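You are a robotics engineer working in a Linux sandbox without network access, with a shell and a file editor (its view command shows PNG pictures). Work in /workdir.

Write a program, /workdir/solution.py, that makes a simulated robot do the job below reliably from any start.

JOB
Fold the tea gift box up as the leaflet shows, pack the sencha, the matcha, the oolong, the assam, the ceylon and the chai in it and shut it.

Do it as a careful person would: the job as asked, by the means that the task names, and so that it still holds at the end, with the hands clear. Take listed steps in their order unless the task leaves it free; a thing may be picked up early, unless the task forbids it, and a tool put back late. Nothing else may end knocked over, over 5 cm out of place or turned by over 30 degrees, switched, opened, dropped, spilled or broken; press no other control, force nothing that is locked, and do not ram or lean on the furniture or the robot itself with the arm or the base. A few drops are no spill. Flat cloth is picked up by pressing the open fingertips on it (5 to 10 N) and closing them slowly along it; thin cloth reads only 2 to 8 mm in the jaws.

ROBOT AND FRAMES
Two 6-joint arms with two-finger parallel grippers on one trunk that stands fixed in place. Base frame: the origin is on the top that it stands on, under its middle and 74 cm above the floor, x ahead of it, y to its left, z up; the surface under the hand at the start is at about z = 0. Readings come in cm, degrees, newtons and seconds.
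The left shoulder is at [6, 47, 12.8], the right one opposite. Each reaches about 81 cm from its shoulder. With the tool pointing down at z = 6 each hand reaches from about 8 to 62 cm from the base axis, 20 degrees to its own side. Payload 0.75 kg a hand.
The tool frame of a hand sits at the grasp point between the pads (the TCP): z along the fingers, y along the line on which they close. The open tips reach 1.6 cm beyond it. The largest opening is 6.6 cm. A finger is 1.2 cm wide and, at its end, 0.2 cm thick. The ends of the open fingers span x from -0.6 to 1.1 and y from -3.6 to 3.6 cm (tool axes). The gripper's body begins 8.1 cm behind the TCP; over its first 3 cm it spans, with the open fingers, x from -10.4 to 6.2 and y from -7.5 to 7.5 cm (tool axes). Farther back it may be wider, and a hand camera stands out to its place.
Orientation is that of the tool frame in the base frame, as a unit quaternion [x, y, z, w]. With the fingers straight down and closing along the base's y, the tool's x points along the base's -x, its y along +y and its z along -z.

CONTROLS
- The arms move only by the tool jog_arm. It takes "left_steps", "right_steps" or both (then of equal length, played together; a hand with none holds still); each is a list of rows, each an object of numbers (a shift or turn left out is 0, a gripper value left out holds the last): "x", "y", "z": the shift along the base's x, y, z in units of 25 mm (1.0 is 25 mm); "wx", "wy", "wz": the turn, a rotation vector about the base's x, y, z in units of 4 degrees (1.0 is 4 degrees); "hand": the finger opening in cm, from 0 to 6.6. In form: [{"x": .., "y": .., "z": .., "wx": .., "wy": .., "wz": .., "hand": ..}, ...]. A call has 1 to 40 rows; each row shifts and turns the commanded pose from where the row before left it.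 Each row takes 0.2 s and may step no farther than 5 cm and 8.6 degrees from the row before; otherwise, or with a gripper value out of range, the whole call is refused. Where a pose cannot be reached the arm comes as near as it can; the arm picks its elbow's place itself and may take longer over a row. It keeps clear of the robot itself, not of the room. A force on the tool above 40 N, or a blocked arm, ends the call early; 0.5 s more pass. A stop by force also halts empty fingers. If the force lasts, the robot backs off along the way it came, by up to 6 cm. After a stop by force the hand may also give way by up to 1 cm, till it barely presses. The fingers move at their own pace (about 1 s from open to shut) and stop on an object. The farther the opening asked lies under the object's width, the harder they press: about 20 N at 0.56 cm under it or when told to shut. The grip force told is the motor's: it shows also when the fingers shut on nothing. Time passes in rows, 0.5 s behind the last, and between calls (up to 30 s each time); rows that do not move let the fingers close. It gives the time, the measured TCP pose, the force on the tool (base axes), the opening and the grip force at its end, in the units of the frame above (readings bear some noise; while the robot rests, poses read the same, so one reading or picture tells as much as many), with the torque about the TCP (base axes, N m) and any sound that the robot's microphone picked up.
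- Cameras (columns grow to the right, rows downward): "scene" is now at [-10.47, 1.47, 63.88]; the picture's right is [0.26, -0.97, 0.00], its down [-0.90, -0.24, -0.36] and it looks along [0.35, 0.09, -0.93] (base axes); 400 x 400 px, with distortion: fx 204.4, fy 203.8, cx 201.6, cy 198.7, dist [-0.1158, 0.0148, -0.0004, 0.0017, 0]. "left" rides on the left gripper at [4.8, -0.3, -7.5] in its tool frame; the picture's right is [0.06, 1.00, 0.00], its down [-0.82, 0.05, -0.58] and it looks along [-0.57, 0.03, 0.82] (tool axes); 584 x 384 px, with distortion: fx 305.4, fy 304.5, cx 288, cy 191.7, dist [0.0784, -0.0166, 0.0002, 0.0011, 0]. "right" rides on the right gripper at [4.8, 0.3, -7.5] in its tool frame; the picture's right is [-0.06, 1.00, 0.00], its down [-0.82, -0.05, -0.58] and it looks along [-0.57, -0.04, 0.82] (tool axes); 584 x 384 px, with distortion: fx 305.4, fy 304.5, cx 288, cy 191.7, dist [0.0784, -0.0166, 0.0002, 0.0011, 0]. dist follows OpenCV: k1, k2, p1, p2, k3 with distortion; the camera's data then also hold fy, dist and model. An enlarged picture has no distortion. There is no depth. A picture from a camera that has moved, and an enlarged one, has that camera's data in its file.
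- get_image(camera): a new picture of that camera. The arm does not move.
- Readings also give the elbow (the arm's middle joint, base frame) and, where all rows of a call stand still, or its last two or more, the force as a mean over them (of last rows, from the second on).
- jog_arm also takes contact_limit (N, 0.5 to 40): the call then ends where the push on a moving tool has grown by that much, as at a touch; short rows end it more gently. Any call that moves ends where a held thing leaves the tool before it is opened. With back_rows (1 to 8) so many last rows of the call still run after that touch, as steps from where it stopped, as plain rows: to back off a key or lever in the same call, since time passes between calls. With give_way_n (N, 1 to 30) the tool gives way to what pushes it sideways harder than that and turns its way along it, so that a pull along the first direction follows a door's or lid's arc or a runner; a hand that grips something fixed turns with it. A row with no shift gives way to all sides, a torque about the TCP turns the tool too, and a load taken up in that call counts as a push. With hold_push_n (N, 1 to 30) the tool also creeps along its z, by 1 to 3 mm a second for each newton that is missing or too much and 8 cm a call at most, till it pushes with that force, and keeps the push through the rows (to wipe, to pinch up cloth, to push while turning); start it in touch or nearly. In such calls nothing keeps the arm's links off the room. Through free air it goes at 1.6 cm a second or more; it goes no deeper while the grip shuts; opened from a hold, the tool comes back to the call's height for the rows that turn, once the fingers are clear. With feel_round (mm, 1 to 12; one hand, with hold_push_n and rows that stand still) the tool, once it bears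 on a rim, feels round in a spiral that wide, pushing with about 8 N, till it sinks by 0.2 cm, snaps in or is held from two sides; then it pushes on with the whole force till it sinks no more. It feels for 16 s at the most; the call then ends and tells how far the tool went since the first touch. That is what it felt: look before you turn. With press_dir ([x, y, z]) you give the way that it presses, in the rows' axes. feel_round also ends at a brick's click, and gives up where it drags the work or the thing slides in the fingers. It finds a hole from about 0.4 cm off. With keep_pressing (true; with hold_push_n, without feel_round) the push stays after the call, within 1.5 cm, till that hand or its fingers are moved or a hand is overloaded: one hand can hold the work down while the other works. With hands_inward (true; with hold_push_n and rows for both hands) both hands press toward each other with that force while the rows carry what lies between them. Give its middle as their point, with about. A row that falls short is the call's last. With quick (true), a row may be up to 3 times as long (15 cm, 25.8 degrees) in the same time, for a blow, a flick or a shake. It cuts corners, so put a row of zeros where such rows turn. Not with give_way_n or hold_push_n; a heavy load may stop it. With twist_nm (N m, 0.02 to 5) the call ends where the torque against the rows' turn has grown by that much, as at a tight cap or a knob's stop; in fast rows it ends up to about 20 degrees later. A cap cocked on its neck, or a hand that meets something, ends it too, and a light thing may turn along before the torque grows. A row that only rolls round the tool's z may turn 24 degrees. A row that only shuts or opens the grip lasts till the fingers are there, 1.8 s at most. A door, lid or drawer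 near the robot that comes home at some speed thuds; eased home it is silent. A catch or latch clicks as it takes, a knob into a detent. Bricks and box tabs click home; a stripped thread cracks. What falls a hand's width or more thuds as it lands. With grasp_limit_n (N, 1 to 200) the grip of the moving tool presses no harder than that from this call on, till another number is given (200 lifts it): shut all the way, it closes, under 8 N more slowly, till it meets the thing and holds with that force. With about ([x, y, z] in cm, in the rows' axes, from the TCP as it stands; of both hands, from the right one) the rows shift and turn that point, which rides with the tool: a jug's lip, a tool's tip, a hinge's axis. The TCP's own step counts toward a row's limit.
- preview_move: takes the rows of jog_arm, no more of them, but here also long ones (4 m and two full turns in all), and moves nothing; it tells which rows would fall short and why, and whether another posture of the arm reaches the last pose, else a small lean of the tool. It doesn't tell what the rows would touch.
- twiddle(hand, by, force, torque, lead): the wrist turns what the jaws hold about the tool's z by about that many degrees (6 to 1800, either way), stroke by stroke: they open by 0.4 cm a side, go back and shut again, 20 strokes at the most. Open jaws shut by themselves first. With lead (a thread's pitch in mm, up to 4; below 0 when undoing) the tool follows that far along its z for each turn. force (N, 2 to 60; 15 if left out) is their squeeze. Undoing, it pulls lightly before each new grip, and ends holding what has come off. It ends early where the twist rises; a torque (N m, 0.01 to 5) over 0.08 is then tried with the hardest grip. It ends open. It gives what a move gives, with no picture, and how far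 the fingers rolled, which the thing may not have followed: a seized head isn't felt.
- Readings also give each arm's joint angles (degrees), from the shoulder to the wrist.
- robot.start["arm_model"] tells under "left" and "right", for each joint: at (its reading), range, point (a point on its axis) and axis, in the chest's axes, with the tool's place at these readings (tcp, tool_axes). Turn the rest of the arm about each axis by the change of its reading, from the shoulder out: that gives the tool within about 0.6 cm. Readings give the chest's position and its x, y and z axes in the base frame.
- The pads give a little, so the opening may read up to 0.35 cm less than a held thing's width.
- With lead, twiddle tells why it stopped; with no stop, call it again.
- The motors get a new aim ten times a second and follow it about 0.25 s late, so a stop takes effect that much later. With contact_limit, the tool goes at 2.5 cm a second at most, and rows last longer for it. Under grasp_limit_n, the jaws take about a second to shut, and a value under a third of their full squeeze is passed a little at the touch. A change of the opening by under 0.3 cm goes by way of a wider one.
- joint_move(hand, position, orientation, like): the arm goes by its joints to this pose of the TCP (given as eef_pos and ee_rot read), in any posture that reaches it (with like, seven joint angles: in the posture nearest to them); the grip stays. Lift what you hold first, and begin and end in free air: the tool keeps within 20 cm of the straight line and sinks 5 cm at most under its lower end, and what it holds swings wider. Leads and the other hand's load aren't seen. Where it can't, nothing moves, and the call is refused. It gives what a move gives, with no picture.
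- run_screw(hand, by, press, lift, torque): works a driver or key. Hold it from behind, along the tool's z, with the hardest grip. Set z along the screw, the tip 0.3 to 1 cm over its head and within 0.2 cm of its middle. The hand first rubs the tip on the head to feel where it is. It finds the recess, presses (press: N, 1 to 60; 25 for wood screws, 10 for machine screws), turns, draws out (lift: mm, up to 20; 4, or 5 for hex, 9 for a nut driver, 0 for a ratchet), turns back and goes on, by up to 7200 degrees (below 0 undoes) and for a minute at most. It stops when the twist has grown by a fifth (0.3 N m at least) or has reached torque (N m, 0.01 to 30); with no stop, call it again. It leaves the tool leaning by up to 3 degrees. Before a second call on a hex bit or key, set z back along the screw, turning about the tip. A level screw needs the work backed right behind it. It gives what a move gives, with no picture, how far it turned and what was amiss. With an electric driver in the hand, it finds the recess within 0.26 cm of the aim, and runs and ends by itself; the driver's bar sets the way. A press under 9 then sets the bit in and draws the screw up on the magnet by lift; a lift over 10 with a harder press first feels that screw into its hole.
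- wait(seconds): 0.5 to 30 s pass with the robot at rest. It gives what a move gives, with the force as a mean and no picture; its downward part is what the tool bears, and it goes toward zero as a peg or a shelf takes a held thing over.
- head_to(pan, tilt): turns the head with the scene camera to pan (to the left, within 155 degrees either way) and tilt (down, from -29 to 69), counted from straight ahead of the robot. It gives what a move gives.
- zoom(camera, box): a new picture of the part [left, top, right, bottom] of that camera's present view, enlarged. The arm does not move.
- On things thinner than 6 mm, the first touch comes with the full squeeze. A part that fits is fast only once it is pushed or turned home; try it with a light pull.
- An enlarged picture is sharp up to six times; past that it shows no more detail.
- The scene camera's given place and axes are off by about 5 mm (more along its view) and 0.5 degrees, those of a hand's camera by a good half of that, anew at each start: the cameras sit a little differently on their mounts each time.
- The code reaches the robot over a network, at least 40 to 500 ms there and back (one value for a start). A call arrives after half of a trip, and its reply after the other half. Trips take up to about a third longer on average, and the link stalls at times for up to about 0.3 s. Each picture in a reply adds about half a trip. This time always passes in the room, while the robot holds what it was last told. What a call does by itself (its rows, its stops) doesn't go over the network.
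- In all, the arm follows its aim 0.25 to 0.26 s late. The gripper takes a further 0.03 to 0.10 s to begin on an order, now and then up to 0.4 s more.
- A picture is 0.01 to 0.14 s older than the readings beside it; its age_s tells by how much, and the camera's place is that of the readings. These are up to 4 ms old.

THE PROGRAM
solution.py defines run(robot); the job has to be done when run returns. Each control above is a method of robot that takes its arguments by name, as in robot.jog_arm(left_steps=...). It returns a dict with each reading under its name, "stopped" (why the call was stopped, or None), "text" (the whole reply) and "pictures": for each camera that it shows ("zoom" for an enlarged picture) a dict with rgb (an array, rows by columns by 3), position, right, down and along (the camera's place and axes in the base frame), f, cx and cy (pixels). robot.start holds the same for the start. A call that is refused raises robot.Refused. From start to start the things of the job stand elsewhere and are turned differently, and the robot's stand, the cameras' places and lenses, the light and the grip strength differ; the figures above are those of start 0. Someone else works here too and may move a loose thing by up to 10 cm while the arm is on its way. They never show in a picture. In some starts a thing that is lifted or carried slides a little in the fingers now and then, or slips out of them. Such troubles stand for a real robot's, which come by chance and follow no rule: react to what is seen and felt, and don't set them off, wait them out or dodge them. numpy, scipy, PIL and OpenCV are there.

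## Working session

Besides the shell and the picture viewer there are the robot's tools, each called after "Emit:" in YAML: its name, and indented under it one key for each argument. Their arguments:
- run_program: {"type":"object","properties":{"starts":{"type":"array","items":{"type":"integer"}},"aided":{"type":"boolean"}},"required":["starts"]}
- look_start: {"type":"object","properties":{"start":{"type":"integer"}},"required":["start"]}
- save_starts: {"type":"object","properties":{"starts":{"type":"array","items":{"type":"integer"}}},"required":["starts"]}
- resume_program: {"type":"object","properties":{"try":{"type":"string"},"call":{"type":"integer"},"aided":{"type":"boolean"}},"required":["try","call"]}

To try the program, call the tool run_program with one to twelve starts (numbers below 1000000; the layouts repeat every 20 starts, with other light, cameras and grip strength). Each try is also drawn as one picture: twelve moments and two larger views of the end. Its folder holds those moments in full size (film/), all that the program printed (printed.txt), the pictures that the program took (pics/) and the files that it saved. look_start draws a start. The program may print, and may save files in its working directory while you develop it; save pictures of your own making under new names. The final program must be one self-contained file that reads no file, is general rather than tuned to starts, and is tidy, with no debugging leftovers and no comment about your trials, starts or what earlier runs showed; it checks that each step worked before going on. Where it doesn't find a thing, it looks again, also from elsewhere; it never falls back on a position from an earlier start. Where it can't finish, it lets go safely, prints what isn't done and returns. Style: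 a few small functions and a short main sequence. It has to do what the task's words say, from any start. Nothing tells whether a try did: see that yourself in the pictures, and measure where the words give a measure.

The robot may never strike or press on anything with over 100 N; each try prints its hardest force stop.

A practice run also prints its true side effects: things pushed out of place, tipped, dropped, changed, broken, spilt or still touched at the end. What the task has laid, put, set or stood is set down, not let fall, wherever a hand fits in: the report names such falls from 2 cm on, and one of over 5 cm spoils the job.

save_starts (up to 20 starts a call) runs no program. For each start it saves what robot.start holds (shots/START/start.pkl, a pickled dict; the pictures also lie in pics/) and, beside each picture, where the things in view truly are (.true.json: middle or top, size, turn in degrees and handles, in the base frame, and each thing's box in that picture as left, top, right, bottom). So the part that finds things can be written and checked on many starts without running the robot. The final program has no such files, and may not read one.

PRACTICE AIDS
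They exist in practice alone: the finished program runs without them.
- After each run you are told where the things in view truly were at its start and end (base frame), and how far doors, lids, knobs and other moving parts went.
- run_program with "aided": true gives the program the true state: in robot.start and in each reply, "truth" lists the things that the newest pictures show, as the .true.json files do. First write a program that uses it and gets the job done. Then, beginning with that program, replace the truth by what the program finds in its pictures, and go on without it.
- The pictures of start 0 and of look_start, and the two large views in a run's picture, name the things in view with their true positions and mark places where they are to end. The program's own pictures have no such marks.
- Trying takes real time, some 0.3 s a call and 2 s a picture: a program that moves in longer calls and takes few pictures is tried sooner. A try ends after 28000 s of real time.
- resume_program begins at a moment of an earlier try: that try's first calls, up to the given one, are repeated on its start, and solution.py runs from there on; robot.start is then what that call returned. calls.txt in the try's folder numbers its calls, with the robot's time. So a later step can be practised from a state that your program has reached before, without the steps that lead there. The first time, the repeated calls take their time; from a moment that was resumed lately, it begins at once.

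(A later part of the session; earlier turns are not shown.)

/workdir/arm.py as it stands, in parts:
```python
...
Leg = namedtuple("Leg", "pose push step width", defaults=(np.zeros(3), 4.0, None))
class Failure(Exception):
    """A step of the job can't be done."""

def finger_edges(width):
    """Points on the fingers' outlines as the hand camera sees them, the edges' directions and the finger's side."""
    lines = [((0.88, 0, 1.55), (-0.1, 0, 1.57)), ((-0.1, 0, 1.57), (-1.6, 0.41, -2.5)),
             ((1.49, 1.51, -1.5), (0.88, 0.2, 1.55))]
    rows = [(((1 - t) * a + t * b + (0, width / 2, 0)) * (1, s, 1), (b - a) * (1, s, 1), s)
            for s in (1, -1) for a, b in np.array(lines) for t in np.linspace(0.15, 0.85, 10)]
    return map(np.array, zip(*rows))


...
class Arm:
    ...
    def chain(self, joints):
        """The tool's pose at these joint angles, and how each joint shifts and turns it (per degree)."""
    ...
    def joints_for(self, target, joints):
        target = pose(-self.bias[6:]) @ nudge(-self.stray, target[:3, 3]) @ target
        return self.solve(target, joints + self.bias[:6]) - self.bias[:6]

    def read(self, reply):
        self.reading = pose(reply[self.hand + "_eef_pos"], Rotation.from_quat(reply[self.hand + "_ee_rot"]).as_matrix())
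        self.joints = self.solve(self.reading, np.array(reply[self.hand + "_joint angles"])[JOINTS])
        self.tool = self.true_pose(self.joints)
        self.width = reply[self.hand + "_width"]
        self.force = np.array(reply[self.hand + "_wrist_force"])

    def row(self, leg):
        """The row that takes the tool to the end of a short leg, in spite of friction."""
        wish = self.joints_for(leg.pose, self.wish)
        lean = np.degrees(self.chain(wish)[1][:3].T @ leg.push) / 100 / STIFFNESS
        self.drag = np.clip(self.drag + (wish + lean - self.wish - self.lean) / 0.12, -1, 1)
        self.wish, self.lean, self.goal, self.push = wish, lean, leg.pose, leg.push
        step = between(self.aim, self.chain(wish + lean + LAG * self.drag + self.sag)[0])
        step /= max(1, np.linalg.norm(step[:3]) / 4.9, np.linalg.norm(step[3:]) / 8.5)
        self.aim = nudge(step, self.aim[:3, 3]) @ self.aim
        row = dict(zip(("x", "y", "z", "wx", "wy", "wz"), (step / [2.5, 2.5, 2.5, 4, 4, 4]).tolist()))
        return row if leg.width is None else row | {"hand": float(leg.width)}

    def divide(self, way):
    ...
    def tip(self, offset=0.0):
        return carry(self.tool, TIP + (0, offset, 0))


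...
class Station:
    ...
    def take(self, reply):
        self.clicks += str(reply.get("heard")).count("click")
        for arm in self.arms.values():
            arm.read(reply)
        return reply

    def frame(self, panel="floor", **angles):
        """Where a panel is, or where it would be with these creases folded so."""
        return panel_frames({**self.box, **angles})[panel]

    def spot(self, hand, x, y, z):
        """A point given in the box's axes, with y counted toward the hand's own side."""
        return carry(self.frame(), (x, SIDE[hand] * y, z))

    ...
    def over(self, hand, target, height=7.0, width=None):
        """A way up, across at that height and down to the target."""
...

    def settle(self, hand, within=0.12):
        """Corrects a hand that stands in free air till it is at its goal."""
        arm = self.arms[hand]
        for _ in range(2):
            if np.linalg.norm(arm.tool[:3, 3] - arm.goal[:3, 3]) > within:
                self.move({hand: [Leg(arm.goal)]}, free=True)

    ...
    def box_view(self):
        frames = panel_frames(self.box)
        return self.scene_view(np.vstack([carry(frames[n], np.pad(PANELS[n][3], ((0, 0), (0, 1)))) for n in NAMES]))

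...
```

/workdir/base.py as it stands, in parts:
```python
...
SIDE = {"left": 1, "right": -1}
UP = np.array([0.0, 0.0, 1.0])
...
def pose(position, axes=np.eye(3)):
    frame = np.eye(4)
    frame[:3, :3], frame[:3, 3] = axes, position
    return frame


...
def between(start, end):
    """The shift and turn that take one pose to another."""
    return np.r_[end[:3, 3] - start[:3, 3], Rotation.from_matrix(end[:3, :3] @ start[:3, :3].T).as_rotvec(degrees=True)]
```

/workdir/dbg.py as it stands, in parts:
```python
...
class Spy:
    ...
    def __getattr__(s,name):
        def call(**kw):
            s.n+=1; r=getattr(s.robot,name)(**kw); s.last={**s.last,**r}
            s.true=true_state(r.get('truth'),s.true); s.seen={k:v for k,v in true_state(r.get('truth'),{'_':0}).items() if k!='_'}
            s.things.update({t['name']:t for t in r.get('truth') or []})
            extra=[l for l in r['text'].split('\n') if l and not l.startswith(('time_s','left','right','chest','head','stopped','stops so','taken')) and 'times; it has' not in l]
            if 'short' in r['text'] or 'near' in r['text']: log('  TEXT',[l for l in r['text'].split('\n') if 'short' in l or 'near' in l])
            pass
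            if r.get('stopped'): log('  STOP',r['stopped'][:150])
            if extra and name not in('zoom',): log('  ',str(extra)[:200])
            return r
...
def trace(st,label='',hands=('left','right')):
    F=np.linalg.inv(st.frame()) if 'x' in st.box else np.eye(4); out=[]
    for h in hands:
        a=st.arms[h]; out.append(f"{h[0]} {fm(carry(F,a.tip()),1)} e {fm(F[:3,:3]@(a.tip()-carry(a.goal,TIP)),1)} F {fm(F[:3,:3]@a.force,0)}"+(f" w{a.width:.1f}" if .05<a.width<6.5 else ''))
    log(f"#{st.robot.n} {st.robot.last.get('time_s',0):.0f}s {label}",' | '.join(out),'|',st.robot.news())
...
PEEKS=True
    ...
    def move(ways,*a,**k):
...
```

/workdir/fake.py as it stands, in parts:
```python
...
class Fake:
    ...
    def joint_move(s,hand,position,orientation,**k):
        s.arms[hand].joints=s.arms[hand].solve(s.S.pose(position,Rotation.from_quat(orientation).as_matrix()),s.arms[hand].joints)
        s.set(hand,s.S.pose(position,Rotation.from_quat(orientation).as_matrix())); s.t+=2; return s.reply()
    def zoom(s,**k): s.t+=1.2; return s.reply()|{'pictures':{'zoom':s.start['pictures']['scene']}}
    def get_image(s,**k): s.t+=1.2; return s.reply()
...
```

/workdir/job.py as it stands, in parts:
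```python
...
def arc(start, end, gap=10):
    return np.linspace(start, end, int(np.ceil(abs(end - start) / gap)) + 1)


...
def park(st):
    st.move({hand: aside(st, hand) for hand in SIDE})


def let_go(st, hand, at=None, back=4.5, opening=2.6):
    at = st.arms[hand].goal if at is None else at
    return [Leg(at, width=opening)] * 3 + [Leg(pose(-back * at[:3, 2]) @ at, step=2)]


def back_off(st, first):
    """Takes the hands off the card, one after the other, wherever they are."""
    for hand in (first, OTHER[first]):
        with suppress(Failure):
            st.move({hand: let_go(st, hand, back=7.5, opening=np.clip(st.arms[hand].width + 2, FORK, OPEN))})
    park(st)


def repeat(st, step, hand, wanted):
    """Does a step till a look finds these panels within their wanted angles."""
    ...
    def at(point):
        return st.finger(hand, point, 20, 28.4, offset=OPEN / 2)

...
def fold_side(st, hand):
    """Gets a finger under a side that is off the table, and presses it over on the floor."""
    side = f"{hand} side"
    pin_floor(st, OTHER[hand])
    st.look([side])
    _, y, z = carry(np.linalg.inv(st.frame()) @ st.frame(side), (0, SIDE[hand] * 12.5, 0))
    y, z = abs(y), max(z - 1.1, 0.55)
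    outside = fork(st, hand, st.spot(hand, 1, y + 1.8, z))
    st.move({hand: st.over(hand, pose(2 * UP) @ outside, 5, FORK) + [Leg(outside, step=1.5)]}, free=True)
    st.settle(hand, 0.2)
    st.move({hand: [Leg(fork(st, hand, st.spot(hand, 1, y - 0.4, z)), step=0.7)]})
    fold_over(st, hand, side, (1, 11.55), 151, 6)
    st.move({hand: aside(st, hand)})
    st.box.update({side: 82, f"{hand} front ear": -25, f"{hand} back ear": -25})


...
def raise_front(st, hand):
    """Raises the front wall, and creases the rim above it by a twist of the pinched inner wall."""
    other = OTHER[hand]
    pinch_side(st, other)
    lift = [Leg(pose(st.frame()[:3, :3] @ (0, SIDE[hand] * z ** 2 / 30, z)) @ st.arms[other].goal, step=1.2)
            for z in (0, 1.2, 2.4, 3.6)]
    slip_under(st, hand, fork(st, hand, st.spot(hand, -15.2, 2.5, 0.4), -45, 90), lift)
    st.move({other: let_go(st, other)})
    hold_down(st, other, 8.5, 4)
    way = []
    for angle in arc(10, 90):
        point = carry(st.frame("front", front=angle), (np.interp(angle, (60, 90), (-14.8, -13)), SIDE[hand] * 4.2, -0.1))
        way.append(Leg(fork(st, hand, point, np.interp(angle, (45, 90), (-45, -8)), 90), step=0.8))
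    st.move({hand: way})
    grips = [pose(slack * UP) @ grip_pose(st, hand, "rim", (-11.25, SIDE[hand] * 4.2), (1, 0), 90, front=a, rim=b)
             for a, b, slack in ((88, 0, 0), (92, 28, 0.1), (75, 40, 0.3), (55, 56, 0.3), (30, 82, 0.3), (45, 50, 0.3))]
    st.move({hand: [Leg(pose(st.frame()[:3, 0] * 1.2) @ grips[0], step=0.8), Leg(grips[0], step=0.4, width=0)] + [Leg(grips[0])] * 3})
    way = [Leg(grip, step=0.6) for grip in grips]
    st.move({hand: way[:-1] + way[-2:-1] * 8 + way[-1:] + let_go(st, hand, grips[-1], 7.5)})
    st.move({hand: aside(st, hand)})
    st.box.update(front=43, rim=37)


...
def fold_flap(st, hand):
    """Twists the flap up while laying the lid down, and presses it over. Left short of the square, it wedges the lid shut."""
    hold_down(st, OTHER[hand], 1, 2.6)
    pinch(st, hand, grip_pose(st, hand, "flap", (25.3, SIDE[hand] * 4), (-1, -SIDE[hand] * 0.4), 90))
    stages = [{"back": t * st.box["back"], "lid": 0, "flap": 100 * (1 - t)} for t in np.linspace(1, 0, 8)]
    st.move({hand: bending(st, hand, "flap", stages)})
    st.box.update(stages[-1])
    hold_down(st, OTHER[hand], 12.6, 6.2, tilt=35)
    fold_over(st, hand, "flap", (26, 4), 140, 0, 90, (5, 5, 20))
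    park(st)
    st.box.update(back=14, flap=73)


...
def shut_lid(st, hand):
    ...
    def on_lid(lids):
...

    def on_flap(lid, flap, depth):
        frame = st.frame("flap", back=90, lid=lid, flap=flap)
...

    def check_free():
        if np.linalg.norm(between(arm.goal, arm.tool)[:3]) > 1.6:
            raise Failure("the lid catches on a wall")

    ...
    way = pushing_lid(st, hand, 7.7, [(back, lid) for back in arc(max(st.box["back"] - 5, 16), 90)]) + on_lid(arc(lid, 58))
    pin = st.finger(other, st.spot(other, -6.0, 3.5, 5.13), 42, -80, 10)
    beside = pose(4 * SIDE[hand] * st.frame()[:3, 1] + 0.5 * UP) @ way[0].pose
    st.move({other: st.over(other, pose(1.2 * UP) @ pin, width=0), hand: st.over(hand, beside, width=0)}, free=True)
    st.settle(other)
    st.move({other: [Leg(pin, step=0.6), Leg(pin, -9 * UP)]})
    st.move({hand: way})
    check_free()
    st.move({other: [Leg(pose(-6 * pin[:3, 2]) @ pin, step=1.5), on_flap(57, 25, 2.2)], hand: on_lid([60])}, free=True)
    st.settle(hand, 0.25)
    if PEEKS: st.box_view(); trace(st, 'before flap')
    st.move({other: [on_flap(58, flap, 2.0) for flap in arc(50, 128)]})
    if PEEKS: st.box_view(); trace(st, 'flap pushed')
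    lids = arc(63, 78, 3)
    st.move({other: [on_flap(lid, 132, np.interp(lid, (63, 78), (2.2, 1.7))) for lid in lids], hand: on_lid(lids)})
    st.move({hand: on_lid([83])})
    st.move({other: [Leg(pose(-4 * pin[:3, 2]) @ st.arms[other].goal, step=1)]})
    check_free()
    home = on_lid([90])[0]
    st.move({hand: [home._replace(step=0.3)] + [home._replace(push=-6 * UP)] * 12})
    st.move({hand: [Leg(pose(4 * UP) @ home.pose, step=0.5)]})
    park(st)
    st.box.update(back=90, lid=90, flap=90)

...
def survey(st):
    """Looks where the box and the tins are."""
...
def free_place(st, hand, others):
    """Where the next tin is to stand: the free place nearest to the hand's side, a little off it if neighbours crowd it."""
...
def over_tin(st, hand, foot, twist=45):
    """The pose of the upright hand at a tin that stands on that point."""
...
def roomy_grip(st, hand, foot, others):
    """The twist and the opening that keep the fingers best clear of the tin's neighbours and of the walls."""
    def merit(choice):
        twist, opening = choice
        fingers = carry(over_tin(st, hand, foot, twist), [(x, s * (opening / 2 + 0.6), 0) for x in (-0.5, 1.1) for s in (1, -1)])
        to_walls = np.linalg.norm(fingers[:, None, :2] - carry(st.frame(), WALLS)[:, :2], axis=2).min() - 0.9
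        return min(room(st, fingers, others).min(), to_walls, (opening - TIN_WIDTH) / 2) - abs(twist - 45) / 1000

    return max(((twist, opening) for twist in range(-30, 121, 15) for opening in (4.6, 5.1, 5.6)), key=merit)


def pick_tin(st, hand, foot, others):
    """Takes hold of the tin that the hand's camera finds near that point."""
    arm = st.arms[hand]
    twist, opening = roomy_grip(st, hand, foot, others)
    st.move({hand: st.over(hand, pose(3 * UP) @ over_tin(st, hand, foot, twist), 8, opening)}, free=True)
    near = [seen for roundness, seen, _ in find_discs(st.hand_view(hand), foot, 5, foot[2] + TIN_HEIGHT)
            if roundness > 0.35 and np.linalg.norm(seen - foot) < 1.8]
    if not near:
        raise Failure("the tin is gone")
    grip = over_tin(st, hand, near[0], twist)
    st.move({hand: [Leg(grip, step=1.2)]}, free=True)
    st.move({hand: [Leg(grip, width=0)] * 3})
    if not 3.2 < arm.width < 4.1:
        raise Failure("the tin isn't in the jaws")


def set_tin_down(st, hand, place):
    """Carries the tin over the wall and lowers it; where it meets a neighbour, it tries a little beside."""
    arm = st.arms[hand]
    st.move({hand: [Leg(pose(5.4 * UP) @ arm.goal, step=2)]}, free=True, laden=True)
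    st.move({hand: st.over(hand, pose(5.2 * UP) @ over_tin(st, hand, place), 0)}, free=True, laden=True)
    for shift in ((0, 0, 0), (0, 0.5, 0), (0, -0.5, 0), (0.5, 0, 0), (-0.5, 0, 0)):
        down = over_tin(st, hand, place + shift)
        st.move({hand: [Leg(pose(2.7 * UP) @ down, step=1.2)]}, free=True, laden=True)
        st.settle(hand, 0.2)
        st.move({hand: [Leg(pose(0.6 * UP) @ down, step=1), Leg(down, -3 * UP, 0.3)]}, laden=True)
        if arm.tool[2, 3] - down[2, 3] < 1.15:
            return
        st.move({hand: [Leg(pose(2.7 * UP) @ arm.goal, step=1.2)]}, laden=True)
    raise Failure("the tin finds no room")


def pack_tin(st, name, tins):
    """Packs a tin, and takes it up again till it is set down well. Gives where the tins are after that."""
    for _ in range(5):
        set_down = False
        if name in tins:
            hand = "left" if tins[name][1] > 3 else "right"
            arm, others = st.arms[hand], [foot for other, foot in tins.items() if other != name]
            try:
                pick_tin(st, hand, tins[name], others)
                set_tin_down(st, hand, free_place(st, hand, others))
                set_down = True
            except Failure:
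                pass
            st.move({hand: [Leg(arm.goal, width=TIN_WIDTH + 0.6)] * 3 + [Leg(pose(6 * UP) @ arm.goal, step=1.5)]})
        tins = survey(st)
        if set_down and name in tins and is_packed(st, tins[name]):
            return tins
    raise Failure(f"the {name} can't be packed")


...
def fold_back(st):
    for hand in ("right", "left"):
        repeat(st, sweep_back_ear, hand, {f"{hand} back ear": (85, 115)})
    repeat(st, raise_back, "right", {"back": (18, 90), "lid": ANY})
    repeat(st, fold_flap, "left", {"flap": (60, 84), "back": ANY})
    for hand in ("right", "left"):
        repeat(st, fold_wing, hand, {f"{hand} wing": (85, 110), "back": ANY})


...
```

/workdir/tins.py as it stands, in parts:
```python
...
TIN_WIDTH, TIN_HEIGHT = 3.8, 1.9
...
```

```bash
cd /workdir && mkdir -p old/v061 && cp base.py vis.py find.py tins.py arm.py job.py dbg.py old/v061/ && python3 - <<'E'
import re
def sub(f,a,b,n=1):
    s=open(f).read(); assert s.count(a)>=1,(f,a); open(f,'w').write(s.replace(a,b) if n==0 else s.replace(a,b,n))
# arm
sub('arm.py','''        row = dict(zip(("x", "y", "z", "wx", "wy", "wz"), (step / [2.5, 2.5, 2.5, 4, 4, 4]).tolist()))
        return row if leg.width is None else row | {"hand": float(leg.width)}
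''','''        return as_row(step) if leg.width is None else as_row(step) | {"hand": float(leg.width)}
''')
sub('arm.py','''def finger_edges(width):''','''def as_row(step):
    return dict(zip(("x", "y", "z", "wx", "wy", "wz"), (step / [2.5, 2.5, 2.5, 4, 4, 4]).tolist()))


def finger_edges(width):''')
sub('arm.py','''    def settle(self, hand, within=0.12):''','''    def can_reach(self, hand, targets):
        arm = self.arms[hand]
        aims = [arm.aim] + [arm.chain(arm.joints_for(target, arm.wish) + arm.sag)[0] for target in targets]
        rows = [as_row(between(*pair)) for pair in zip(aims, aims[1:])]
        return "short" not in self.robot.preview_move(**{hand + "_steps": rows})["text"]

    def renew_aim(self, hand):
        """Tells a hand in free air its aim outright; a broken-off call leaves it in doubt."""
        aim = self.arms[hand].aim
        with suppress(self.robot.Refused):
            self.take(self.robot.joint_move(hand=hand, position=aim[:3, 3].tolist(),
                                            orientation=Rotation.from_matrix(aim[:3, :3]).as_quat().tolist(),
                                            like=np.insert(self.arms[hand].joints, 2, 0).tolist()))

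    def settle(self, hand, within=0.12):''')
# job
sub('job.py','''OPEN))})
    park(st)
''','''OPEN))})
    park(st)
    for hand in SIDE:
        st.renew_aim(hand)
''')
sub('job.py','''f"{hand} front ear": -25, f"{hand} back ear": -25}''','''f"{hand} front ear": -7, f"{hand} back ear": -7}''')
sub('job.py','st.spot(hand, -15.2, 2.5, 0.4)','st.spot(hand, -15.2, 1.5, 0.4)')
sub('job.py','(-14.8, -13)), SIDE[hand] * 4.2, -0.1)','(-14.8, -13)), SIDE[hand] * 0.8, -0.1)')
sub('job.py','(-11.25, SIDE[hand] * 4.2)','(-11.25, SIDE[hand] * 0.8)')
sub('job.py','(26, 4), 140, 0, 90','(26, 4), 160, 0, 90')
sub('job.py','st.box.update(back=14, flap=73)','st.box.update(back=14, flap=77)')
sub('job.py','"flap": (60, 84)','"flap": (69, 88)')
s=open('job.py').read()
a=s.index('    st.move({other: [Leg(pose(-6 * pin[:3, 2]) @ pin, step=1.5), on_flap(57'); b=s.index('    st.move({hand: on_lid([83])})')
s=s[:a]+'''    st.move({other: [Leg(pose(-6 * pin[:3, 2]) @ pin, step=1.5), on_flap(60, st.box["flap"] - 35, 2.9)]}, free=True)
    st.settle(other, 0.2)
    st.move({hand: on_lid([65])})
    lid = 65 + np.degrees(between(arm.goal, arm.tool)[:3] @ st.frame("lid", back=90, lid=65)[:3, 2] / 8.35)
    if PEEKS: st.box_view(); trace(st, f'before flap {lid:.0f}')
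    st.move({other: [on_flap(lid, st.box["flap"] - 15, 2.9), on_flap(lid, 122, 2.3)]})
    if PEEKS: st.box_view(); trace(st, 'flap pushed')
    lids = arc(66, 78, 3)
    st.move({other: [on_flap(lid - 1, 122, np.interp(lid, (66, 78), (2.3, 1.8))) for lid in lids], hand: on_lid(lids)})
'''+s[b:]
s=s.replace('''    check_free()
    home =''','''    if PEEKS: st.box_view(); trace(st, 'tucked')
    check_free()
    home =''')
a=s.index('    return max(((twist, opening) for twist'); b=s.index('def pick_tin')
s=s[:a]+'''    def in_reach(twist):
        grip = over_tin(st, hand, foot, twist)
        return st.can_reach(hand, [pose(shift) @ grip for shift in ((0, 0, 6), (0.5, 0.5, 3), (-0.5, 0.5, 0), (0, -0.6, 0))])

    choices = [max(((twist, opening) for opening in (4.6, 5.1, 5.6)), key=merit) for twist in range(-30, 121, 15)]
    for twist, opening in sorted(choices, key=merit, reverse=True):
        if in_reach(twist):
            return twist, opening
    raise Failure("the tin is out of reach")


def off_trunk(at):
    """A pose moved ahead to where the hand can turn freely."""
    return pose((max(0, 11 - at[0, 3]), 0, 0)) @ at


'''+s[b:]
s=s.replace('''    st.move({hand: st.over(hand, pose(3 * UP) @ over_tin(st, hand, foot, twist), 8, opening)}, free=True)
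''','''    grip = over_tin(st, hand, foot, twist)
    way = st.over(hand, off_trunk(pose(7 * UP) @ grip), 8, opening) + [Leg(pose(z * UP) @ grip) for z in (7, 3)]
    st.move({hand: way}, free=True)
''')
s=s.replace('''    st.move({hand: [Leg(pose(5.4 * UP) @ arm.goal, step=2)]}, free=True, laden=True)
    st.move({hand: st.over(hand, pose(5.2 * UP) @ over_tin(st, hand, place), 0)}, free=True, laden=True)
''','''    lifted = pose((6.3 - arm.tip()[2] + 0.65) * UP) @ arm.goal
    st.move({hand: [Leg(lifted, step=2), Leg(off_trunk(lifted))]}, free=True, laden=True)
    st.move({hand: st.over(hand, pose(6 * UP) @ over_tin(st, hand, place), 0)}, free=True, laden=True)
''')
a=s.index('            try:\n                pick_tin'); b=s.index('        tins = survey(st)\n        if set_down')
s=s[:a]+'''            try:
                pick_tin(st, hand, tins[name], others)
                set_tin_down(st, hand, free_place(st, hand, others))
                st.move({hand: let_go(st, hand, back=6, opening=TIN_WIDTH + 0.6)})
                set_down = True
            except Failure:
                back_off(st, hand)
'''+s[b:]
open('job.py','w').write(s)
sub('fake.py','''    def zoom(s''','''    def preview_move(s,**k): return {'text':'every row is in reach'}
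    def zoom(s''')
sub('dbg.py',"s.n+=1; r=getattr(s.robot,name)(**kw); s.last","s.n+=1; r=getattr(s.robot,name)(**kw)\n            if name=='preview_move': return r\n            s.last")
E
./mk.sh e2.py && python3 fake.py 15 4 14
```

```text
start 15
  straighten_ear:815 left jump -30.7;
  pinch:705<fold_front_ear:873 right pole 2.6;
  pinch:706<fold_front_ear:873 right pole 3.1;
  fold_front_ear:875 right pole 3.1;
  roll_front:952 left jump -23.1;
  pinch:705<fold_flap:1013 left limit 7.9; left leaflet 1.2;
  fold_over:747<fold_flap:1018 hands 1.6;
  fold_over:747<fold_wing:1032 hands 1.6;
  fold_over:747<fold_wing:1032 hands 1.6;
  set_tin_down:1168 right jump -25.0;
  park:638<survey:1091 right jump -25.9;
  shut_lid:1057 left jump -25.7;
  park:638<shut_lid:1078 left jump -22.6;
time 595 []
start 4
  pinch:705<fold_flap:1013 left limit 7.9;
  fold_over:747<fold_flap:1018 hands 1.6;
  fold_over:747<fold_wing:1032 hands 1.6;
  fold_over:747<fold_wing:1032 hands 1.6;
  pick_tin:1157 right pole 3.2;
  set_tin_down:1168 right jump -23.5;
  park:638<survey:1091 right jump -25.7;
  shut_lid:1057 left jump -25.7; right leaflet 1.4;
  shut_lid:1059 right leaflet 1.4;
  shut_lid:1060 right leaflet 1.3;
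  park:638<shut_lid:1078 left jump -22.6;
time 595 []
start 14
  pinch:705<fold_front_ear:873 right pole 3.5;
  pinch:705<fold_flap:1013 left limit 7.9;
  fold_over:747<fold_flap:1018 hands 1.6;
  fold_over:747<fold_wing:1032 hands 1.6;
  fold_over:747<fold_wing:1032 hands 1.6;
  pick_tin:1151 right pole 1.6;
  pick_tin:1157 right pole 1.2;
  pick_tin:1158 right pole 2.2;
  set_tin_down:1167 right pole 2.4;
  set_tin_down:1168 right jump -25.4;
  park:638<survey:1091 right jump -25.7;
  shut_lid:1057 left jump -25.7;
  park:638<shut_lid:1078 left jump -22.6;
time 594 []
```

Emit:
run_program:
  starts: [0,2,9,11,13,15,17,19,4,14,6,1]
  aided: true

```text
start 0: the program ran to its end; ended at 647 s after 274 calls; force stops 0; side effects: none; picture: runs/063_start0/film.png
truly, at the start (base frame, cm): tea gift box middle [16.6, 12.4, 0.2], turned -92.0 degrees; sencha middle [3.8, 29.4, 1.0], turned -82.0 degrees; tea gift box inside top [16.7, 12.4, 0.3], turned -92.0 degrees; matcha middle [5.5, -12.2, 1.0], turned -81.0 degrees; oolong middle [11.9, 30.7, 1.0], turned -87.0 degrees; assam middle [12.4, -15.6, 1.0], turned -68.0 degrees; ceylon middle [22.6, 30.3, 1.0], turned -87.0 degrees; chai middle [21.3, -9.7, 1.0], turned -67.0 degrees; tea gift box left back ear middle [25.7, 22.5, 0.2], turned to 0.0 degrees (shut 90.0, open 0.0); tea gift box left lid wing middle [34.4, 21.2, 0.2], turned to 0.0 degrees (shut 90.0, open 0.0); orange t-shirt middle [41.0, 52.3, 2.2], its own corners (two of the hem, then the upper outer ends) [[38.7, 57.3, 0.3], [41.6, 51.9, 0.2], [34.8, 49.1, 0.1], [52.5, 56.7, 0.2]], the middle of its top edge [44.5, 47.8, 0.2], 22% lying open; tea gift box left side middle [16.9, 22.8, 0.2], turned to -0.0 degrees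 (shut 90.0, open 0.0); tea gift box back wall middle [25.5, 12.1, 0.2], turned to 0.0 degrees (shut 90.0, open 0.0); tea gift box lid middle [33.9, 11.8, 0.2], turned to 0.0 degrees (shut 90.0, open 0.0); tea gift box left front ear middle [7.7, 23.0, 0.2], turned to -0.0 degrees (shut 90.0, open 0.0); tea gift box lid flap middle [41.8, 11.6, 0.2], turned to -0.1 degrees (shut 90.0, open 0.0)
truly, at the end (base frame, cm): tea gift box middle [13.4, 7.7, 0.2], turned -103.0 degrees; sencha middle [12.1, 13.0, 1.3], turned -88.0 degrees; tea gift box inside top [13.5, 7.7, 0.3], turned -103.0 degrees; matcha middle [10.1, 3.9, 1.3], turned -86.0 degrees; oolong middle [16.6, 11.6, 1.3], turned -99.0 degrees; assam middle [14.6, 3.0, 1.3], turned -82.0 degrees; ceylon middle [11.1, 8.6, 1.3], turned -95.0 degrees; chai middle [15.8, 6.8, 1.3], turned -77.0 degrees; tea gift box left lid wing middle [21.8, 13.5, 9.7], turned to 98.1 degrees (shut 90.0, open 0.0); tea gift box left side middle [15.2, 15.7, 2.4], turned to 89.0 degrees (shut 90.0, open 0.0); tea gift box right lid wing middle [18.6, -1.1, 9.7], turned to 97.8 degrees (shut 90.0, open 0.0); tea gift box left back ear middle [20.8, 11.8, 2.4], turned to 88.9 degrees (shut 90.0, open 0.0); orange t-shirt middle [41.0, 52.3, 2.2], its own corners (two of the hem, then the upper outer ends) [[38.7, 57.3, 0.3], [41.6, 51.9, 0.2], [34.8, 49.1, 0.1], [52.5, 56.7, 0.2]], the middle of its top edge [44.5, 47.8, 0.2], 22% lying open; tea gift box right back ear middle [18.4, 0.8, 2.4], turned to 88.9 degrees (shut 90.0, open 0.0); tea gift box lid flap middle [19.5, 6.4, 16.8], turned to 47.9 degrees (shut 90.0, open 0.0); tea gift box lid middle [21.8, 5.8, 9.7], turned to 48.8 degrees (shut 90.0, open 0.0)
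truly, parts that move: tea gift box left back ear turns from 90 (shut) to 0 (open) degrees: 0 at the start, -38.4 to 94.5 on the way, 88.9 at the end; tea gift box left lid wing turns from 90 (shut) to 0 (open) degrees: 0 at the start, 0 to 172 on the way, 98.1 at the end; tea gift box left side turns from 90 (shut) to 0 (open) degrees: -0 at the start, -0 to 149.2 on the way, 89 at the end; tea gift box back wall turns from 90 (shut) to 0 (open) degrees: 0 at the start, -2.7 to 38 on the way, 16.7 at the end; tea gift box lid turns from 90 (shut) to 0 (open) degrees: 0 at the start, -1.1 to 86.3 on the way, 48.8 at the end; tea gift box left front ear turns from 90 (shut) to 0 (open) degrees: -0 at the start, -38.5 to 115.1 on the way, 89.6 at the end; tea gift box lid flap turns from 90 (shut) to 0 (open) degrees: -0.1 at the start, -0.1 to 130.5 on the way, 47.9 at the end; tea gift box right side turns from 90 (shut) to 0 (open) degrees: -0 at the start, -0 to 143.3 on the way, 89 at the end

start 2: the program ran to its end; ended at 579 s after 290 calls; force stops 0; side effects: none; picture: runs/063_start2/film.png
truly, at the start (base frame, cm): tea gift box middle [16.7, 5.4, 0.2], turned -91.0 degrees; sencha middle [5.3, 26.4, 1.0], turned -97.0 degrees; tea gift box inside top [16.8, 5.4, 0.3], turned -91.0 degrees; matcha middle [4.4, -10.5, 1.0], turned -111.0 degrees; oolong middle [12.0, 27.4, 1.0], turned -90.0 degrees; assam middle [10.9, -14.1, 1.0], turned -83.0 degrees; ceylon middle [23.8, 27.2, 1.0], turned -76.0 degrees; chai middle [21.9, -13.2, 1.0], turned -77.0 degrees; tea gift box back wall middle [25.6, 5.2, 0.2], turned to 0.0 degrees (shut 90.0, open 0.0); tea gift box right back ear middle [25.3, -5.2, 0.2], turned to 0.0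 degrees (shut 90.0, open 0.0); tea gift box lid middle [34.0, 5.0, 0.2], turned to 0.0 degrees (shut 90.0, open 0.0); tea gift box right lid wing middle [34.1, -4.4, 0.2], turned to 0.0 degrees (shut 90.0, open 0.0); tea gift box right side middle [16.5, -5.0, 0.2], turned to -0.0 degrees (shut 90.0, open 0.0); tea gift box lid flap middle [41.9, 4.9, 0.2], turned to -0.1 degrees (shut 90.0, open 0.0); tea gift box left lid wing middle [34.5, 14.4, 0.2], turned to 0.0 degrees (shut 90.0, open 0.0); tea gift box left back ear middle [25.8, 15.6, 0.2], turned to 0.0 degrees (shut 90.0, open 0.0)
truly, at the end (base frame, cm): tea gift box middle [13.9, 6.8, 0.2], turned -102.0 degrees; sencha middle [12.5, 11.7, 1.3], turned -107.0 degrees; tea gift box inside top [14.1, 6.8, 0.3], turned -102.0 degrees; matcha middle [10.6, 2.7, 1.3], turned -115.0 degrees; oolong middle [17.2, 10.6, 1.3], turned -94.0 degrees; assam middle [15.5, 2.0, 1.3], turned -89.0 degrees; ceylon middle [11.8, 7.2, 1.3], turned -82.0 degrees; chai middle [16.5, 6.0, 1.3], turned -83.0 degrees; tea gift box left lid wing middle [23.1, 12.6, 9.7], turned to 95.9 degrees (shut 90.0, open 0.0); tea gift box left side middle [15.6, 14.8, 2.4], turned to 89.0 degrees (shut 90.0, open 0.0); tea gift box right lid wing middle [20.0, -2.1, 9.7], turned to 97.0 degrees (shut 90.0, open 0.0); tea gift box left back ear middle [21.3, 11.0, 2.4], turned to 89.0 degrees (shut 90.0, open 0.0); orange t-shirt middle [41.0, 52.3, 2.2], its own corners (two of the hem, then the upper outer ends) [[38.7, 57.3, 0.3], [41.6, 51.9, 0.2], [34.8, 49.1, 0.1], [52.5, 56.7, 0.2]], the middle of its top edge [44.5, 47.8, 0.2], 22% lying open; tea gift box lid flap middle [21.1, 5.3, 16.4], turned to 61.0 degrees (shut 90.0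, open 0.0); tea gift box right back ear middle [19.0, 0.0, 2.4], turned to 88.9 degrees (shut 90.0, open 0.0); tea gift box lid middle [23.2, 4.9, 9.5], turned to 48.8 degrees (shut 90.0, open 0.0)
truly, parts that move: tea gift box back wall turns from 90 (shut) to 0 (open) degrees: 0 at the start, -3.7 to 38.3 on the way, 15.9 at the end; tea gift box right back ear turns from 90 (shut) to 0 (open) degrees: 0 at the start, -24.7 to 94.6 on the way, 88.9 at the end; tea gift box lid turns from 90 (shut) to 0 (open) degrees: 0 at the start, -0.8 to 84.9 on the way, 48.8 at the end; tea gift box right lid wing turns from 90 (shut) to 0 (open) degrees: 0 at the start, 0 to 172 on the way, 97 at the end; tea gift box right side turns from 90 (shut) to 0 (open) degrees: -0 at the start, -0 to 145.2 on the way, 89 at the end; tea gift box lid flap turns from 90 (shut) to 0 (open) degrees: -0.1 at the start, -0.1 to 136.6 on the way, 61 at the end; tea gift box left lid wing turns from 90 (shut) to 0 (open) degrees: 0 at the start, 0 to 171.6 on the way, 95.9 at the end; tea gift box left back ear turns from 90 (shut) to 0 (open) degrees: 0 at the start, -24.6 to 95 on the way, 89 at the end

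start 9: the program ran to its end; ended at 682 s after 336 calls; force stops 0; side effects: none; picture: runs/063_start9/film.png
truly, at the start (base frame, cm): tea gift box middle [16.4, 7.4, 0.2], turned -87.0 degrees; sencha middle [3.7, 28.0, 1.0], turned -62.0 degrees; tea gift box inside top [16.6, 7.4, 0.3], turned -87.0 degrees; matcha middle [4.8, -10.9, 1.0], turned -66.0 degrees; oolong middle [12.0, 28.9, 1.0], turned -84.0 degrees; assam middle [11.6, -16.1, 1.0], turned -84.0 degrees; ceylon middle [19.9, 25.7, 1.0], turned -79.0 degrees; chai middle [24.8, -14.8, 1.0], turned -73.0 degrees; orange t-shirt middle [41.0, 52.3, 2.2], its own corners (two of the hem, then the upper outer ends) [[38.7, 57.3, 0.3], [41.6, 51.9, 0.2], [34.8, 49.1, 0.1], [52.5, 56.7, 0.2]], the middle of its top edge [44.5, 47.8, 0.2], 22% lying open; tea gift box left lid wing middle [33.4, 17.8, 0.2], turned to 0.0 degrees (shut 90.0, open 0.0); tea gift box left back ear middle [24.6, 18.3, 0.2], turned to 0.0 degrees (shut 90.0, open 0.0); tea gift box left side middle [15.8, 17.8, 0.2], turned to -0.0 degrees (shut 90.0, open 0.0); box leaflet middle [52.5, 9.5, 13.4], turned -87.0 degrees; tea gift box lid middle [33.7, 8.4, 0.2], turned to 0.0 degrees (shut 90.0, open 0.0); tea gift box back wall middle [25.3, 7.9, 0.2], turned to 0.0 degrees (shut 90.0, open 0.0); tea gift box lid flap middle [41.6, 8.8, 0.2], turned to -0.1 degrees (shut 90.0, open 0.0)
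truly, at the end (base frame, cm): tea gift box middle [13.6, 8.9, 0.2], turned -98.0 degrees; sencha middle [11.6, 13.9, 1.3], turned -45.0 degrees; tea gift box inside top [13.7, 8.9, 0.3], turned -98.0 degrees; matcha middle [10.7, 4.6, 1.3], turned -66.0 degrees; oolong middle [16.3, 13.2, 1.3], turned -87.0 degrees; assam middle [15.5, 4.2, 1.3], turned -83.0 degrees; ceylon middle [11.3, 9.5, 1.3], turned -65.0 degrees; chai middle [16.4, 8.8, 1.3], turned -75.0 degrees; tea gift box left lid wing middle [22.6, 15.2, 9.7], turned to 96.7 degrees (shut 90.0, open 0.0); tea gift box left side middle [14.7, 17.0, 2.4], turned to 89.0 degrees (shut 90.0, open 0.0); tea gift box left back ear middle [20.7, 13.6, 2.4], turned to 88.9 degrees (shut 90.0, open 0.0); tea gift box right lid wing middle [20.4, 0.2, 9.7], turned to 90.1 degrees (shut 90.0, open 0.0); tea gift box lid flap middle [21.4, 7.8, 16.4], turned to 59.3 degrees (shut 90.0, open 0.0); tea gift box lid middle [23.2, 7.6, 9.4], turned to 47.8 degrees (shut 90.0, open 0.0); orange t-shirt middle [41.0, 52.3, 2.2], its own corners (two of the hem, then the upper outer ends) [[38.7, 57.3, 0.3], [41.6, 51.9, 0.2], [34.8, 49.1, 0.1], [52.5, 56.7, 0.2]], the middle of its top edge [44.5, 47.8, 0.2], 22% lying open; tea gift box back wall middle [21.8, 7.8, 1.7], turned to 44.0 degrees (shut 90.0, open 0.0)
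truly, parts that move: tea gift box left lid wing turns from 90 (shut) to 0 (open) degrees: 0 at the start, 0 to 172 on the way, 96.7 at the end; tea gift box left back ear turns from 90 (shut) to 0 (open) degrees: 0 at the start, -40.2 to 94.3 on the way, 88.9 at the end; tea gift box left side turns from 90 (shut) to 0 (open) degrees: -0 at the start, -0 to 149.7 on the way, 89 at the end; tea gift box lid turns from 90 (shut) to 0 (open) degrees: 0 at the start, -0.5 to 84.8 on the way, 47.8 at the end; tea gift box back wall turns from 90 (shut) to 0 (open) degrees: 0 at the start, -2.7 to 44 on the way, 44 at the end; tea gift box lid flap turns from 90 (shut) to 0 (open) degrees: -0.1 at the start, -0.1 to 132.3 on the way, 59.3 at the end; tea gift box right side turns from 90 (shut) to 0 (open) degrees: -0 at the start, -0 to 142.7 on the way, 89 at the end; tea gift box right front ear turns from 90 (shut) to 0 (open) degrees: -0 at the start, -18 to 115.6 on the way, 89.6 at the end

start 11: the program ran to its end; ended at 728 s after 326 calls; force stops 0; side effects: none; picture: runs/063_start11/film.png
truly, at the start (base frame, cm): tea gift box middle [17.5, 3.8, 0.2], turned -98.0 degrees; sencha middle [7.2, 28.4, 1.0], turned -105.0 degrees; tea gift box inside top [17.6, 3.8, 0.3], turned -98.0 degrees; matcha middle [3.5, -15.3, 1.0], turned -119.0 degrees; oolong middle [13.8, 29.3, 1.0], turned -90.0 degrees; assam middle [13.1, -15.5, 1.0], turned -81.0 degrees; ceylon middle [19.6, 28.6, 1.0], turned -100.0 degrees; chai middle [21.5, -15.5, 1.0], turned -62.0 degrees; tea gift box lid middle [34.6, 1.4, 0.2], turned to 0.0 degrees (shut 90.0, open 0.0); box leaflet middle [53.3, -1.3, 13.4], turned -98.0 degrees; tea gift box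 right lid wing middle [33.5, -8.0, 0.2], turned to 0.0 degrees (shut 90.0, open 0.0); tea gift box lid flap middle [42.5, 0.2, 0.2], turned to -0.1 degrees (shut 90.0, open 0.0); tea gift box back wall middle [26.3, 2.6, 0.2], turned to 0.0 degrees (shut 90.0, open 0.0); tea gift box right back ear middle [24.7, -7.7, 0.2], turned to 0.0 degrees (shut 90.0, open 0.0); tea gift box left lid wing middle [36.2, 10.6, 0.2], turned to 0.0 degrees (shut 90.0, open 0.0); tea gift box left back ear middle [27.7, 12.9, 0.2], turned to 0.0 degrees (shut 90.0, open 0.0)
truly, at the end (base frame, cm): tea gift box middle [14.6, 9.5, 0.2], turned -103.0 degrees; sencha middle [13.3, 14.5, 1.3], turned -103.0 degrees; tea gift box inside top [14.7, 9.4, 0.3], turned -103.0 degrees; matcha middle [11.4, 5.3, 1.3], turned -124.0 degrees; oolong middle [18.1, 13.3, 1.3], turned -98.0 degrees; assam middle [16.3, 4.4, 1.3], turned -85.0 degrees; ceylon middle [12.8, 10.1, 1.3], turned -106.0 degrees; chai middle [17.4, 8.8, 1.3], turned -68.0 degrees; tea gift box left lid wing middle [24.0, 15.1, 9.6], turned to 95.0 degrees (shut 90.0, open 0.0); tea gift box left side middle [16.3, 17.4, 2.4], turned to 89.0 degrees (shut 90.0, open 0.0); tea gift box left back ear middle [22.0, 13.6, 2.4], turned to 88.9 degrees (shut 90.0, open 0.0); tea gift box lid flap middle [22.2, 7.7, 16.4], turned to 59.0 degrees (shut 90.0, open 0.0); tea gift box right lid wing middle [20.7, 0.4, 9.6], turned to 96.5 degrees (shut 90.0, open 0.0); tea gift box lid middle [24.0, 7.3, 9.4], turned to 48.2 degrees (shut 90.0, open 0.0); orange t-shirt middle [41.0, 52.4, 2.2], its own corners (two of the hem, then the upper outer ends) [[38.6, 57.4, 0.3], [41.6, 51.9, 0.2], [34.8, 49.1, 0.1], [52.5, 56.7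, 0.2]], the middle of its top edge [44.5, 47.8, 0.2], 22% lying open; tea gift box back wall middle [22.6, 7.6, 1.7], turned to 43.9 degrees (shut 90.0, open 0.0)
truly, parts that move: tea gift box lid turns from 90 (shut) to 0 (open) degrees: 0 at the start, -1.1 to 85.2 on the way, 48.2 at the end; tea gift box right lid wing turns from 90 (shut) to 0 (open) degrees: 0 at the start, 0 to 172 on the way, 96.5 at the end; tea gift box lid flap turns from 90 (shut) to 0 (open) degrees: -0.1 at the start, -0.1 to 136.1 on the way, 59 at the end; tea gift box back wall turns from 90 (shut) to 0 (open) degrees: 0 at the start, -5.5 to 43.9 on the way, 43.9 at the end; tea gift box right back ear turns from 90 (shut) to 0 (open) degrees: 0 at the start, -23.8 to 92.3 on the way, 88.7 at the end; tea gift box left lid wing turns from 90 (shut) to 0 (open) degrees: 0 at the start, 0 to 167.8 on the way, 95 at the end; tea gift box left back ear turns from 90 (shut) to 0 (open) degrees: 0 at the start, -28.6 to 94.5 on the way, 88.9 at the end; tea gift box right side turns from 90 (shut) to 0 (open) degrees: -0 at the start, -0 to 144.8 on the way, 89 at the end

start 13: the program ran to its end; ended at 427 s after 158 calls; force stops 0; side effects: none; picture: runs/063_start13/film.png
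truly, at the start (base frame, cm): tea gift box middle [16.5, 4.8, 0.2], turned -97.0 degrees; sencha middle [5.3, 27.3, 1.0], turned -110.0 degrees; tea gift box inside top [16.6, 4.8, 0.3], turned -97.0 degrees; matcha middle [2.6, -10.8, 1.0], turned -93.0 degrees; oolong middle [12.5, 29.1, 1.0], turned -69.0 degrees; assam middle [10.7, -16.1, 1.0], turned -100.0 degrees; ceylon middle [19.4, 29.3, 1.0], turned -93.0 degrees; chai middle [24.0, -14.8, 1.0], turned -103.0 degrees; tea gift box back wall middle [25.3, 3.8, 0.2], turned to 0.0 degrees (shut 90.0, open 0.0); tea gift box lid middle [33.7, 2.7, 0.2], turned to 0.0 degrees (shut 90.0, open 0.0); tea gift box right lid wing middle [32.8, -6.6, 0.2], turned to 0.0 degrees (shut 90.0, open 0.0); tea gift box right back ear middle [24.0, -6.6, 0.2], turned to 0.0 degrees (shut 90.0, open 0.0); tea gift box lid flap middle [41.5, 1.8, 0.2], turned to -0.1 degrees (shut 90.0, open 0.0); tea gift box left lid wing middle [35.1, 12.0, 0.2], turned to 0.0 degrees (shut 90.0, open 0.0); tea gift box right side middle [15.2, -5.5, 0.2], turned to -0.0 degrees (shut 90.0, open 0.0); tea gift box left back ear middle [26.5, 14.1, 0.2], turned to 0.0 degrees (shut 90.0, open 0.0)
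truly, at the end (base frame, cm): tea gift box middle [13.5, 10.3, 0.2], turned -97.0 degrees; sencha middle [4.7, 29.4, 1.0], turned -90.0 degrees; tea gift box inside top [13.7, 10.2, 0.3], turned -97.0 degrees; matcha middle [2.6, -10.8, 1.0], turned -93.0 degrees; oolong middle [13.0, 35.9, 1.0], turned -67.0 degrees; assam middle [10.7, -16.1, 1.0], turned -100.0 degrees; ceylon middle [19.4, 29.3, 1.0], turned -93.0 degrees; chai middle [24.0, -14.8, 1.0], turned -103.0 degrees; tea gift box left lid wing middle [31.1, 17.6, 3.7], turned to 0.3 degrees (shut 90.0, open 0.0); tea gift box left side middle [14.5, 18.4, 2.4], turned to 89.0 degrees (shut 90.0, open 0.0); tea gift box left back ear middle [20.3, 15.2, 2.5], turned to 93.7 degrees (shut 90.0, open 0.0); orange t-shirt middle [41.0, 52.3, 2.2], its own corners (two of the hem, then the upper outer ends) [[38.7, 57.3, 0.3], [41.6, 51.9, 0.2], [34.8, 49.1, 0.1], [52.5, 56.7, 0.2]], the middle of its top edge [44.5, 47.8, 0.2], 22% lying open; tea gift box right lid wing middle [28.9, -1.0, 3.7], turned to -1.0 degrees (shut 90.0, open 0.0); tea gift box lid middle [29.7, 8.3, 3.5], turned to 33.8 degrees (shut 90.0, open 0.0); tea gift box back wall middle [22.4, 9.2, 0.2], turned to -0.7 degrees (shut 90.0, open 0.0); tea gift box lid flap middle [36.3, 7.6, 7.9], turned to 0.1 degrees (shut 90.0, open 0.0)
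truly, parts that move: tea gift box back wall turns from 90 (shut) to 0 (open) degrees: 0 at the start, -1.6 to 14.3 on the way, -0.7 at the end; tea gift box lid turns from 90 (shut) to 0 (open) degrees: 0 at the start, -0.2 to 38.9 on the way, 33.8 at the end; tea gift box right lid wing turns from 90 (shut) to 0 (open) degrees: 0 at the start, -1.5 to 3.4 on the way, -1 at the end; tea gift box right back ear turns from 90 (shut) to 0 (open) degrees: 0 at the start, -18.3 to 64.9 on the way, 64.8 at the end; tea gift box lid flap turns from 90 (shut) to 0 (open) degrees: -0.1 at the start, -0.1 to 0.1 on the way, 0.1 at the end; tea gift box left lid wing turns from 90 (shut) to 0 (open) degrees: 0 at the start, 0 to 0.4 on the way, 0.3 at the end; tea gift box right side turns from 90 (shut) to 0 (open) degrees: -0 at the start, -0 to 142.7 on the way, 89 at the end; tea gift box left back ear turns from 90 (shut) to 0 (open) degrees: 0 at the start, -26.4 to 94.8 on the way, 93.7 at the end

start 15: the program ran to its end; ended at 202 s after 111 calls; force stops 9, the hardest at 40 N; side effects: none; picture: runs/063_start15/film.png
truly, at the start (base frame, cm): tea gift box middle [16.7, 6.9, 0.2], turned -81.0 degrees; sencha middle [6.7, 29.8, 1.0], turned -87.0 degrees; tea gift box inside top [16.9, 7.0, 0.3], turned -81.0 degrees; matcha middle [3.1, -14.5, 1.0], turned -75.0 degrees; oolong middle [12.9, 30.8, 1.0], turned -99.0 degrees; assam middle [14.2, -16.1, 1.0], turned -87.0 degrees; ceylon middle [23.2, 27.3, 1.0], turned -66.0 degrees; chai middle [23.3, -11.9, 1.0], turned -90.0 degrees; tea gift box left lid wing middle [32.6, 19.0, 0.2], turned to 0.0 degrees (shut 90.0, open 0.0); orange t-shirt middle [41.0, 52.3, 2.2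], its own corners (two of the hem, then the upper outer ends) [[38.7, 57.3, 0.3], [41.6, 51.9, 0.2], [34.8, 49.1, 0.1], [52.5, 56.7, 0.2]], the middle of its top edge [44.5, 47.8, 0.2], 22% lying open; tea gift box left back ear middle [23.8, 18.6, 0.2], turned to 0.0 degrees (shut 90.0, open 0.0); box leaflet middle [52.5, 12.7, 13.4], turned -81.0 degrees; tea gift box lid middle [33.9, 9.7, 0.2], turned to 0.0 degrees (shut 90.0, open 0.0); tea gift box lid flap middle [41.7, 11.0, 0.2], turned to -0.1 degrees (shut 90.0, open 0.0); tea gift box left side middle [15.1, 17.2, 0.2], turned to -0.0 degrees (shut 90.0, open 0.0); tea gift box back wall middle [25.6, 8.4, 0.2], turned to 0.0 degrees (shut 90.0, open 0.0)
truly, at the end (base frame, cm): tea gift box middle [16.4, -2.7, 0.2], turned -68.0 degrees; sencha middle [6.7, 29.8, 1.0], turned -87.0 degrees; tea gift box inside top [16.6, -2.6, 0.3], turned -68.0 degrees; matcha middle [2.1, -15.7, 1.0], turned -82.0 degrees; oolong middle [12.9, 30.8, 1.0], turned -99.0 degrees; assam middle [15.1, -18.7, 1.0], turned -84.0 degrees; ceylon middle [23.2, 27.3, 1.0], turned -66.0 degrees; chai middle [24.3, -15.2, 1.0], turned -94.0 degrees; tea gift box right side middle [20.4, -12.3, 0.2], turned to 0.2 degrees (shut 90.0, open 0.0); tea gift box right front ear middle [11.9, -15.8, 0.2], turned to 0.2 degrees (shut 90.0, open 0.0); tea gift box right back ear middle [28.6, -8.9, 0.2], turned to 0.2 degrees (shut 90.0, open 0.0); tea gift box right lid wing middle [36.3, -4.7, 0.2], turned to 0.0 degrees (shut 90.0, open 0.0); tea gift box left lid wing middle [29.2, 12.7, 0.2], turned to 0.0 degrees (shut 90.0, open 0.0); orange t-shirt middle [41.0, 52.3, 2.2], its own corners (two of the hem, then the upper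 outer ends) [[38.7, 57.3, 0.3], [41.6, 51.9, 0.2], [34.8, 49.1, 0.1], [52.5, 56.7, 0.2]], the middle of its top edge [44.5, 47.8, 0.2], 22% lying open; tea gift box front wall middle [8.2, -6.1, 0.2], turned to 0.1 degrees (shut 90.0, open 0.0); tea gift box back wall middle [24.7, 0.7, 0.2], turned to -0.0 degrees (shut 90.0, open 0.0)
truly, parts that move: tea gift box left lid wing turns from 90 (shut) to 0 (open) degrees: 0 at the start, 0 to 0 on the way, 0 at the end; tea gift box left back ear turns from 90 (shut) to 0 (open) degrees: 0 at the start, 0 to 0.3 on the way, 0.3 at the end; tea gift box lid turns from 90 (shut) to 0 (open) degrees: 0 at the start, -0.1 to 0 on the way, 0 at the end; tea gift box lid flap turns from 90 (shut) to 0 (open) degrees: -0.1 at the start, -0.1 to -0.1 on the way, -0.1 at the end; tea gift box left side turns from 90 (shut) to 0 (open) degrees: -0 at the start, -0 to 0.4 on the way, 0.4 at the end; tea gift box back wall turns from 90 (shut) to 0 (open) degrees: 0 at the start, 0 to 0.2 on the way, -0 at the end; tea gift box right side turns from 90 (shut) to 0 (open) degrees: -0 at the start, -0 to 0.2 on the way, 0.2 at the end; tea gift box right front ear turns from 90 (shut) to 0 (open) degrees: -0 at the start, -0 to 0.2 on the way, 0.2 at the end

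start 17: the program ran to its end; ended at 614 s after 312 calls; force stops 0; side effects: none; picture: runs/063_start17/film.png
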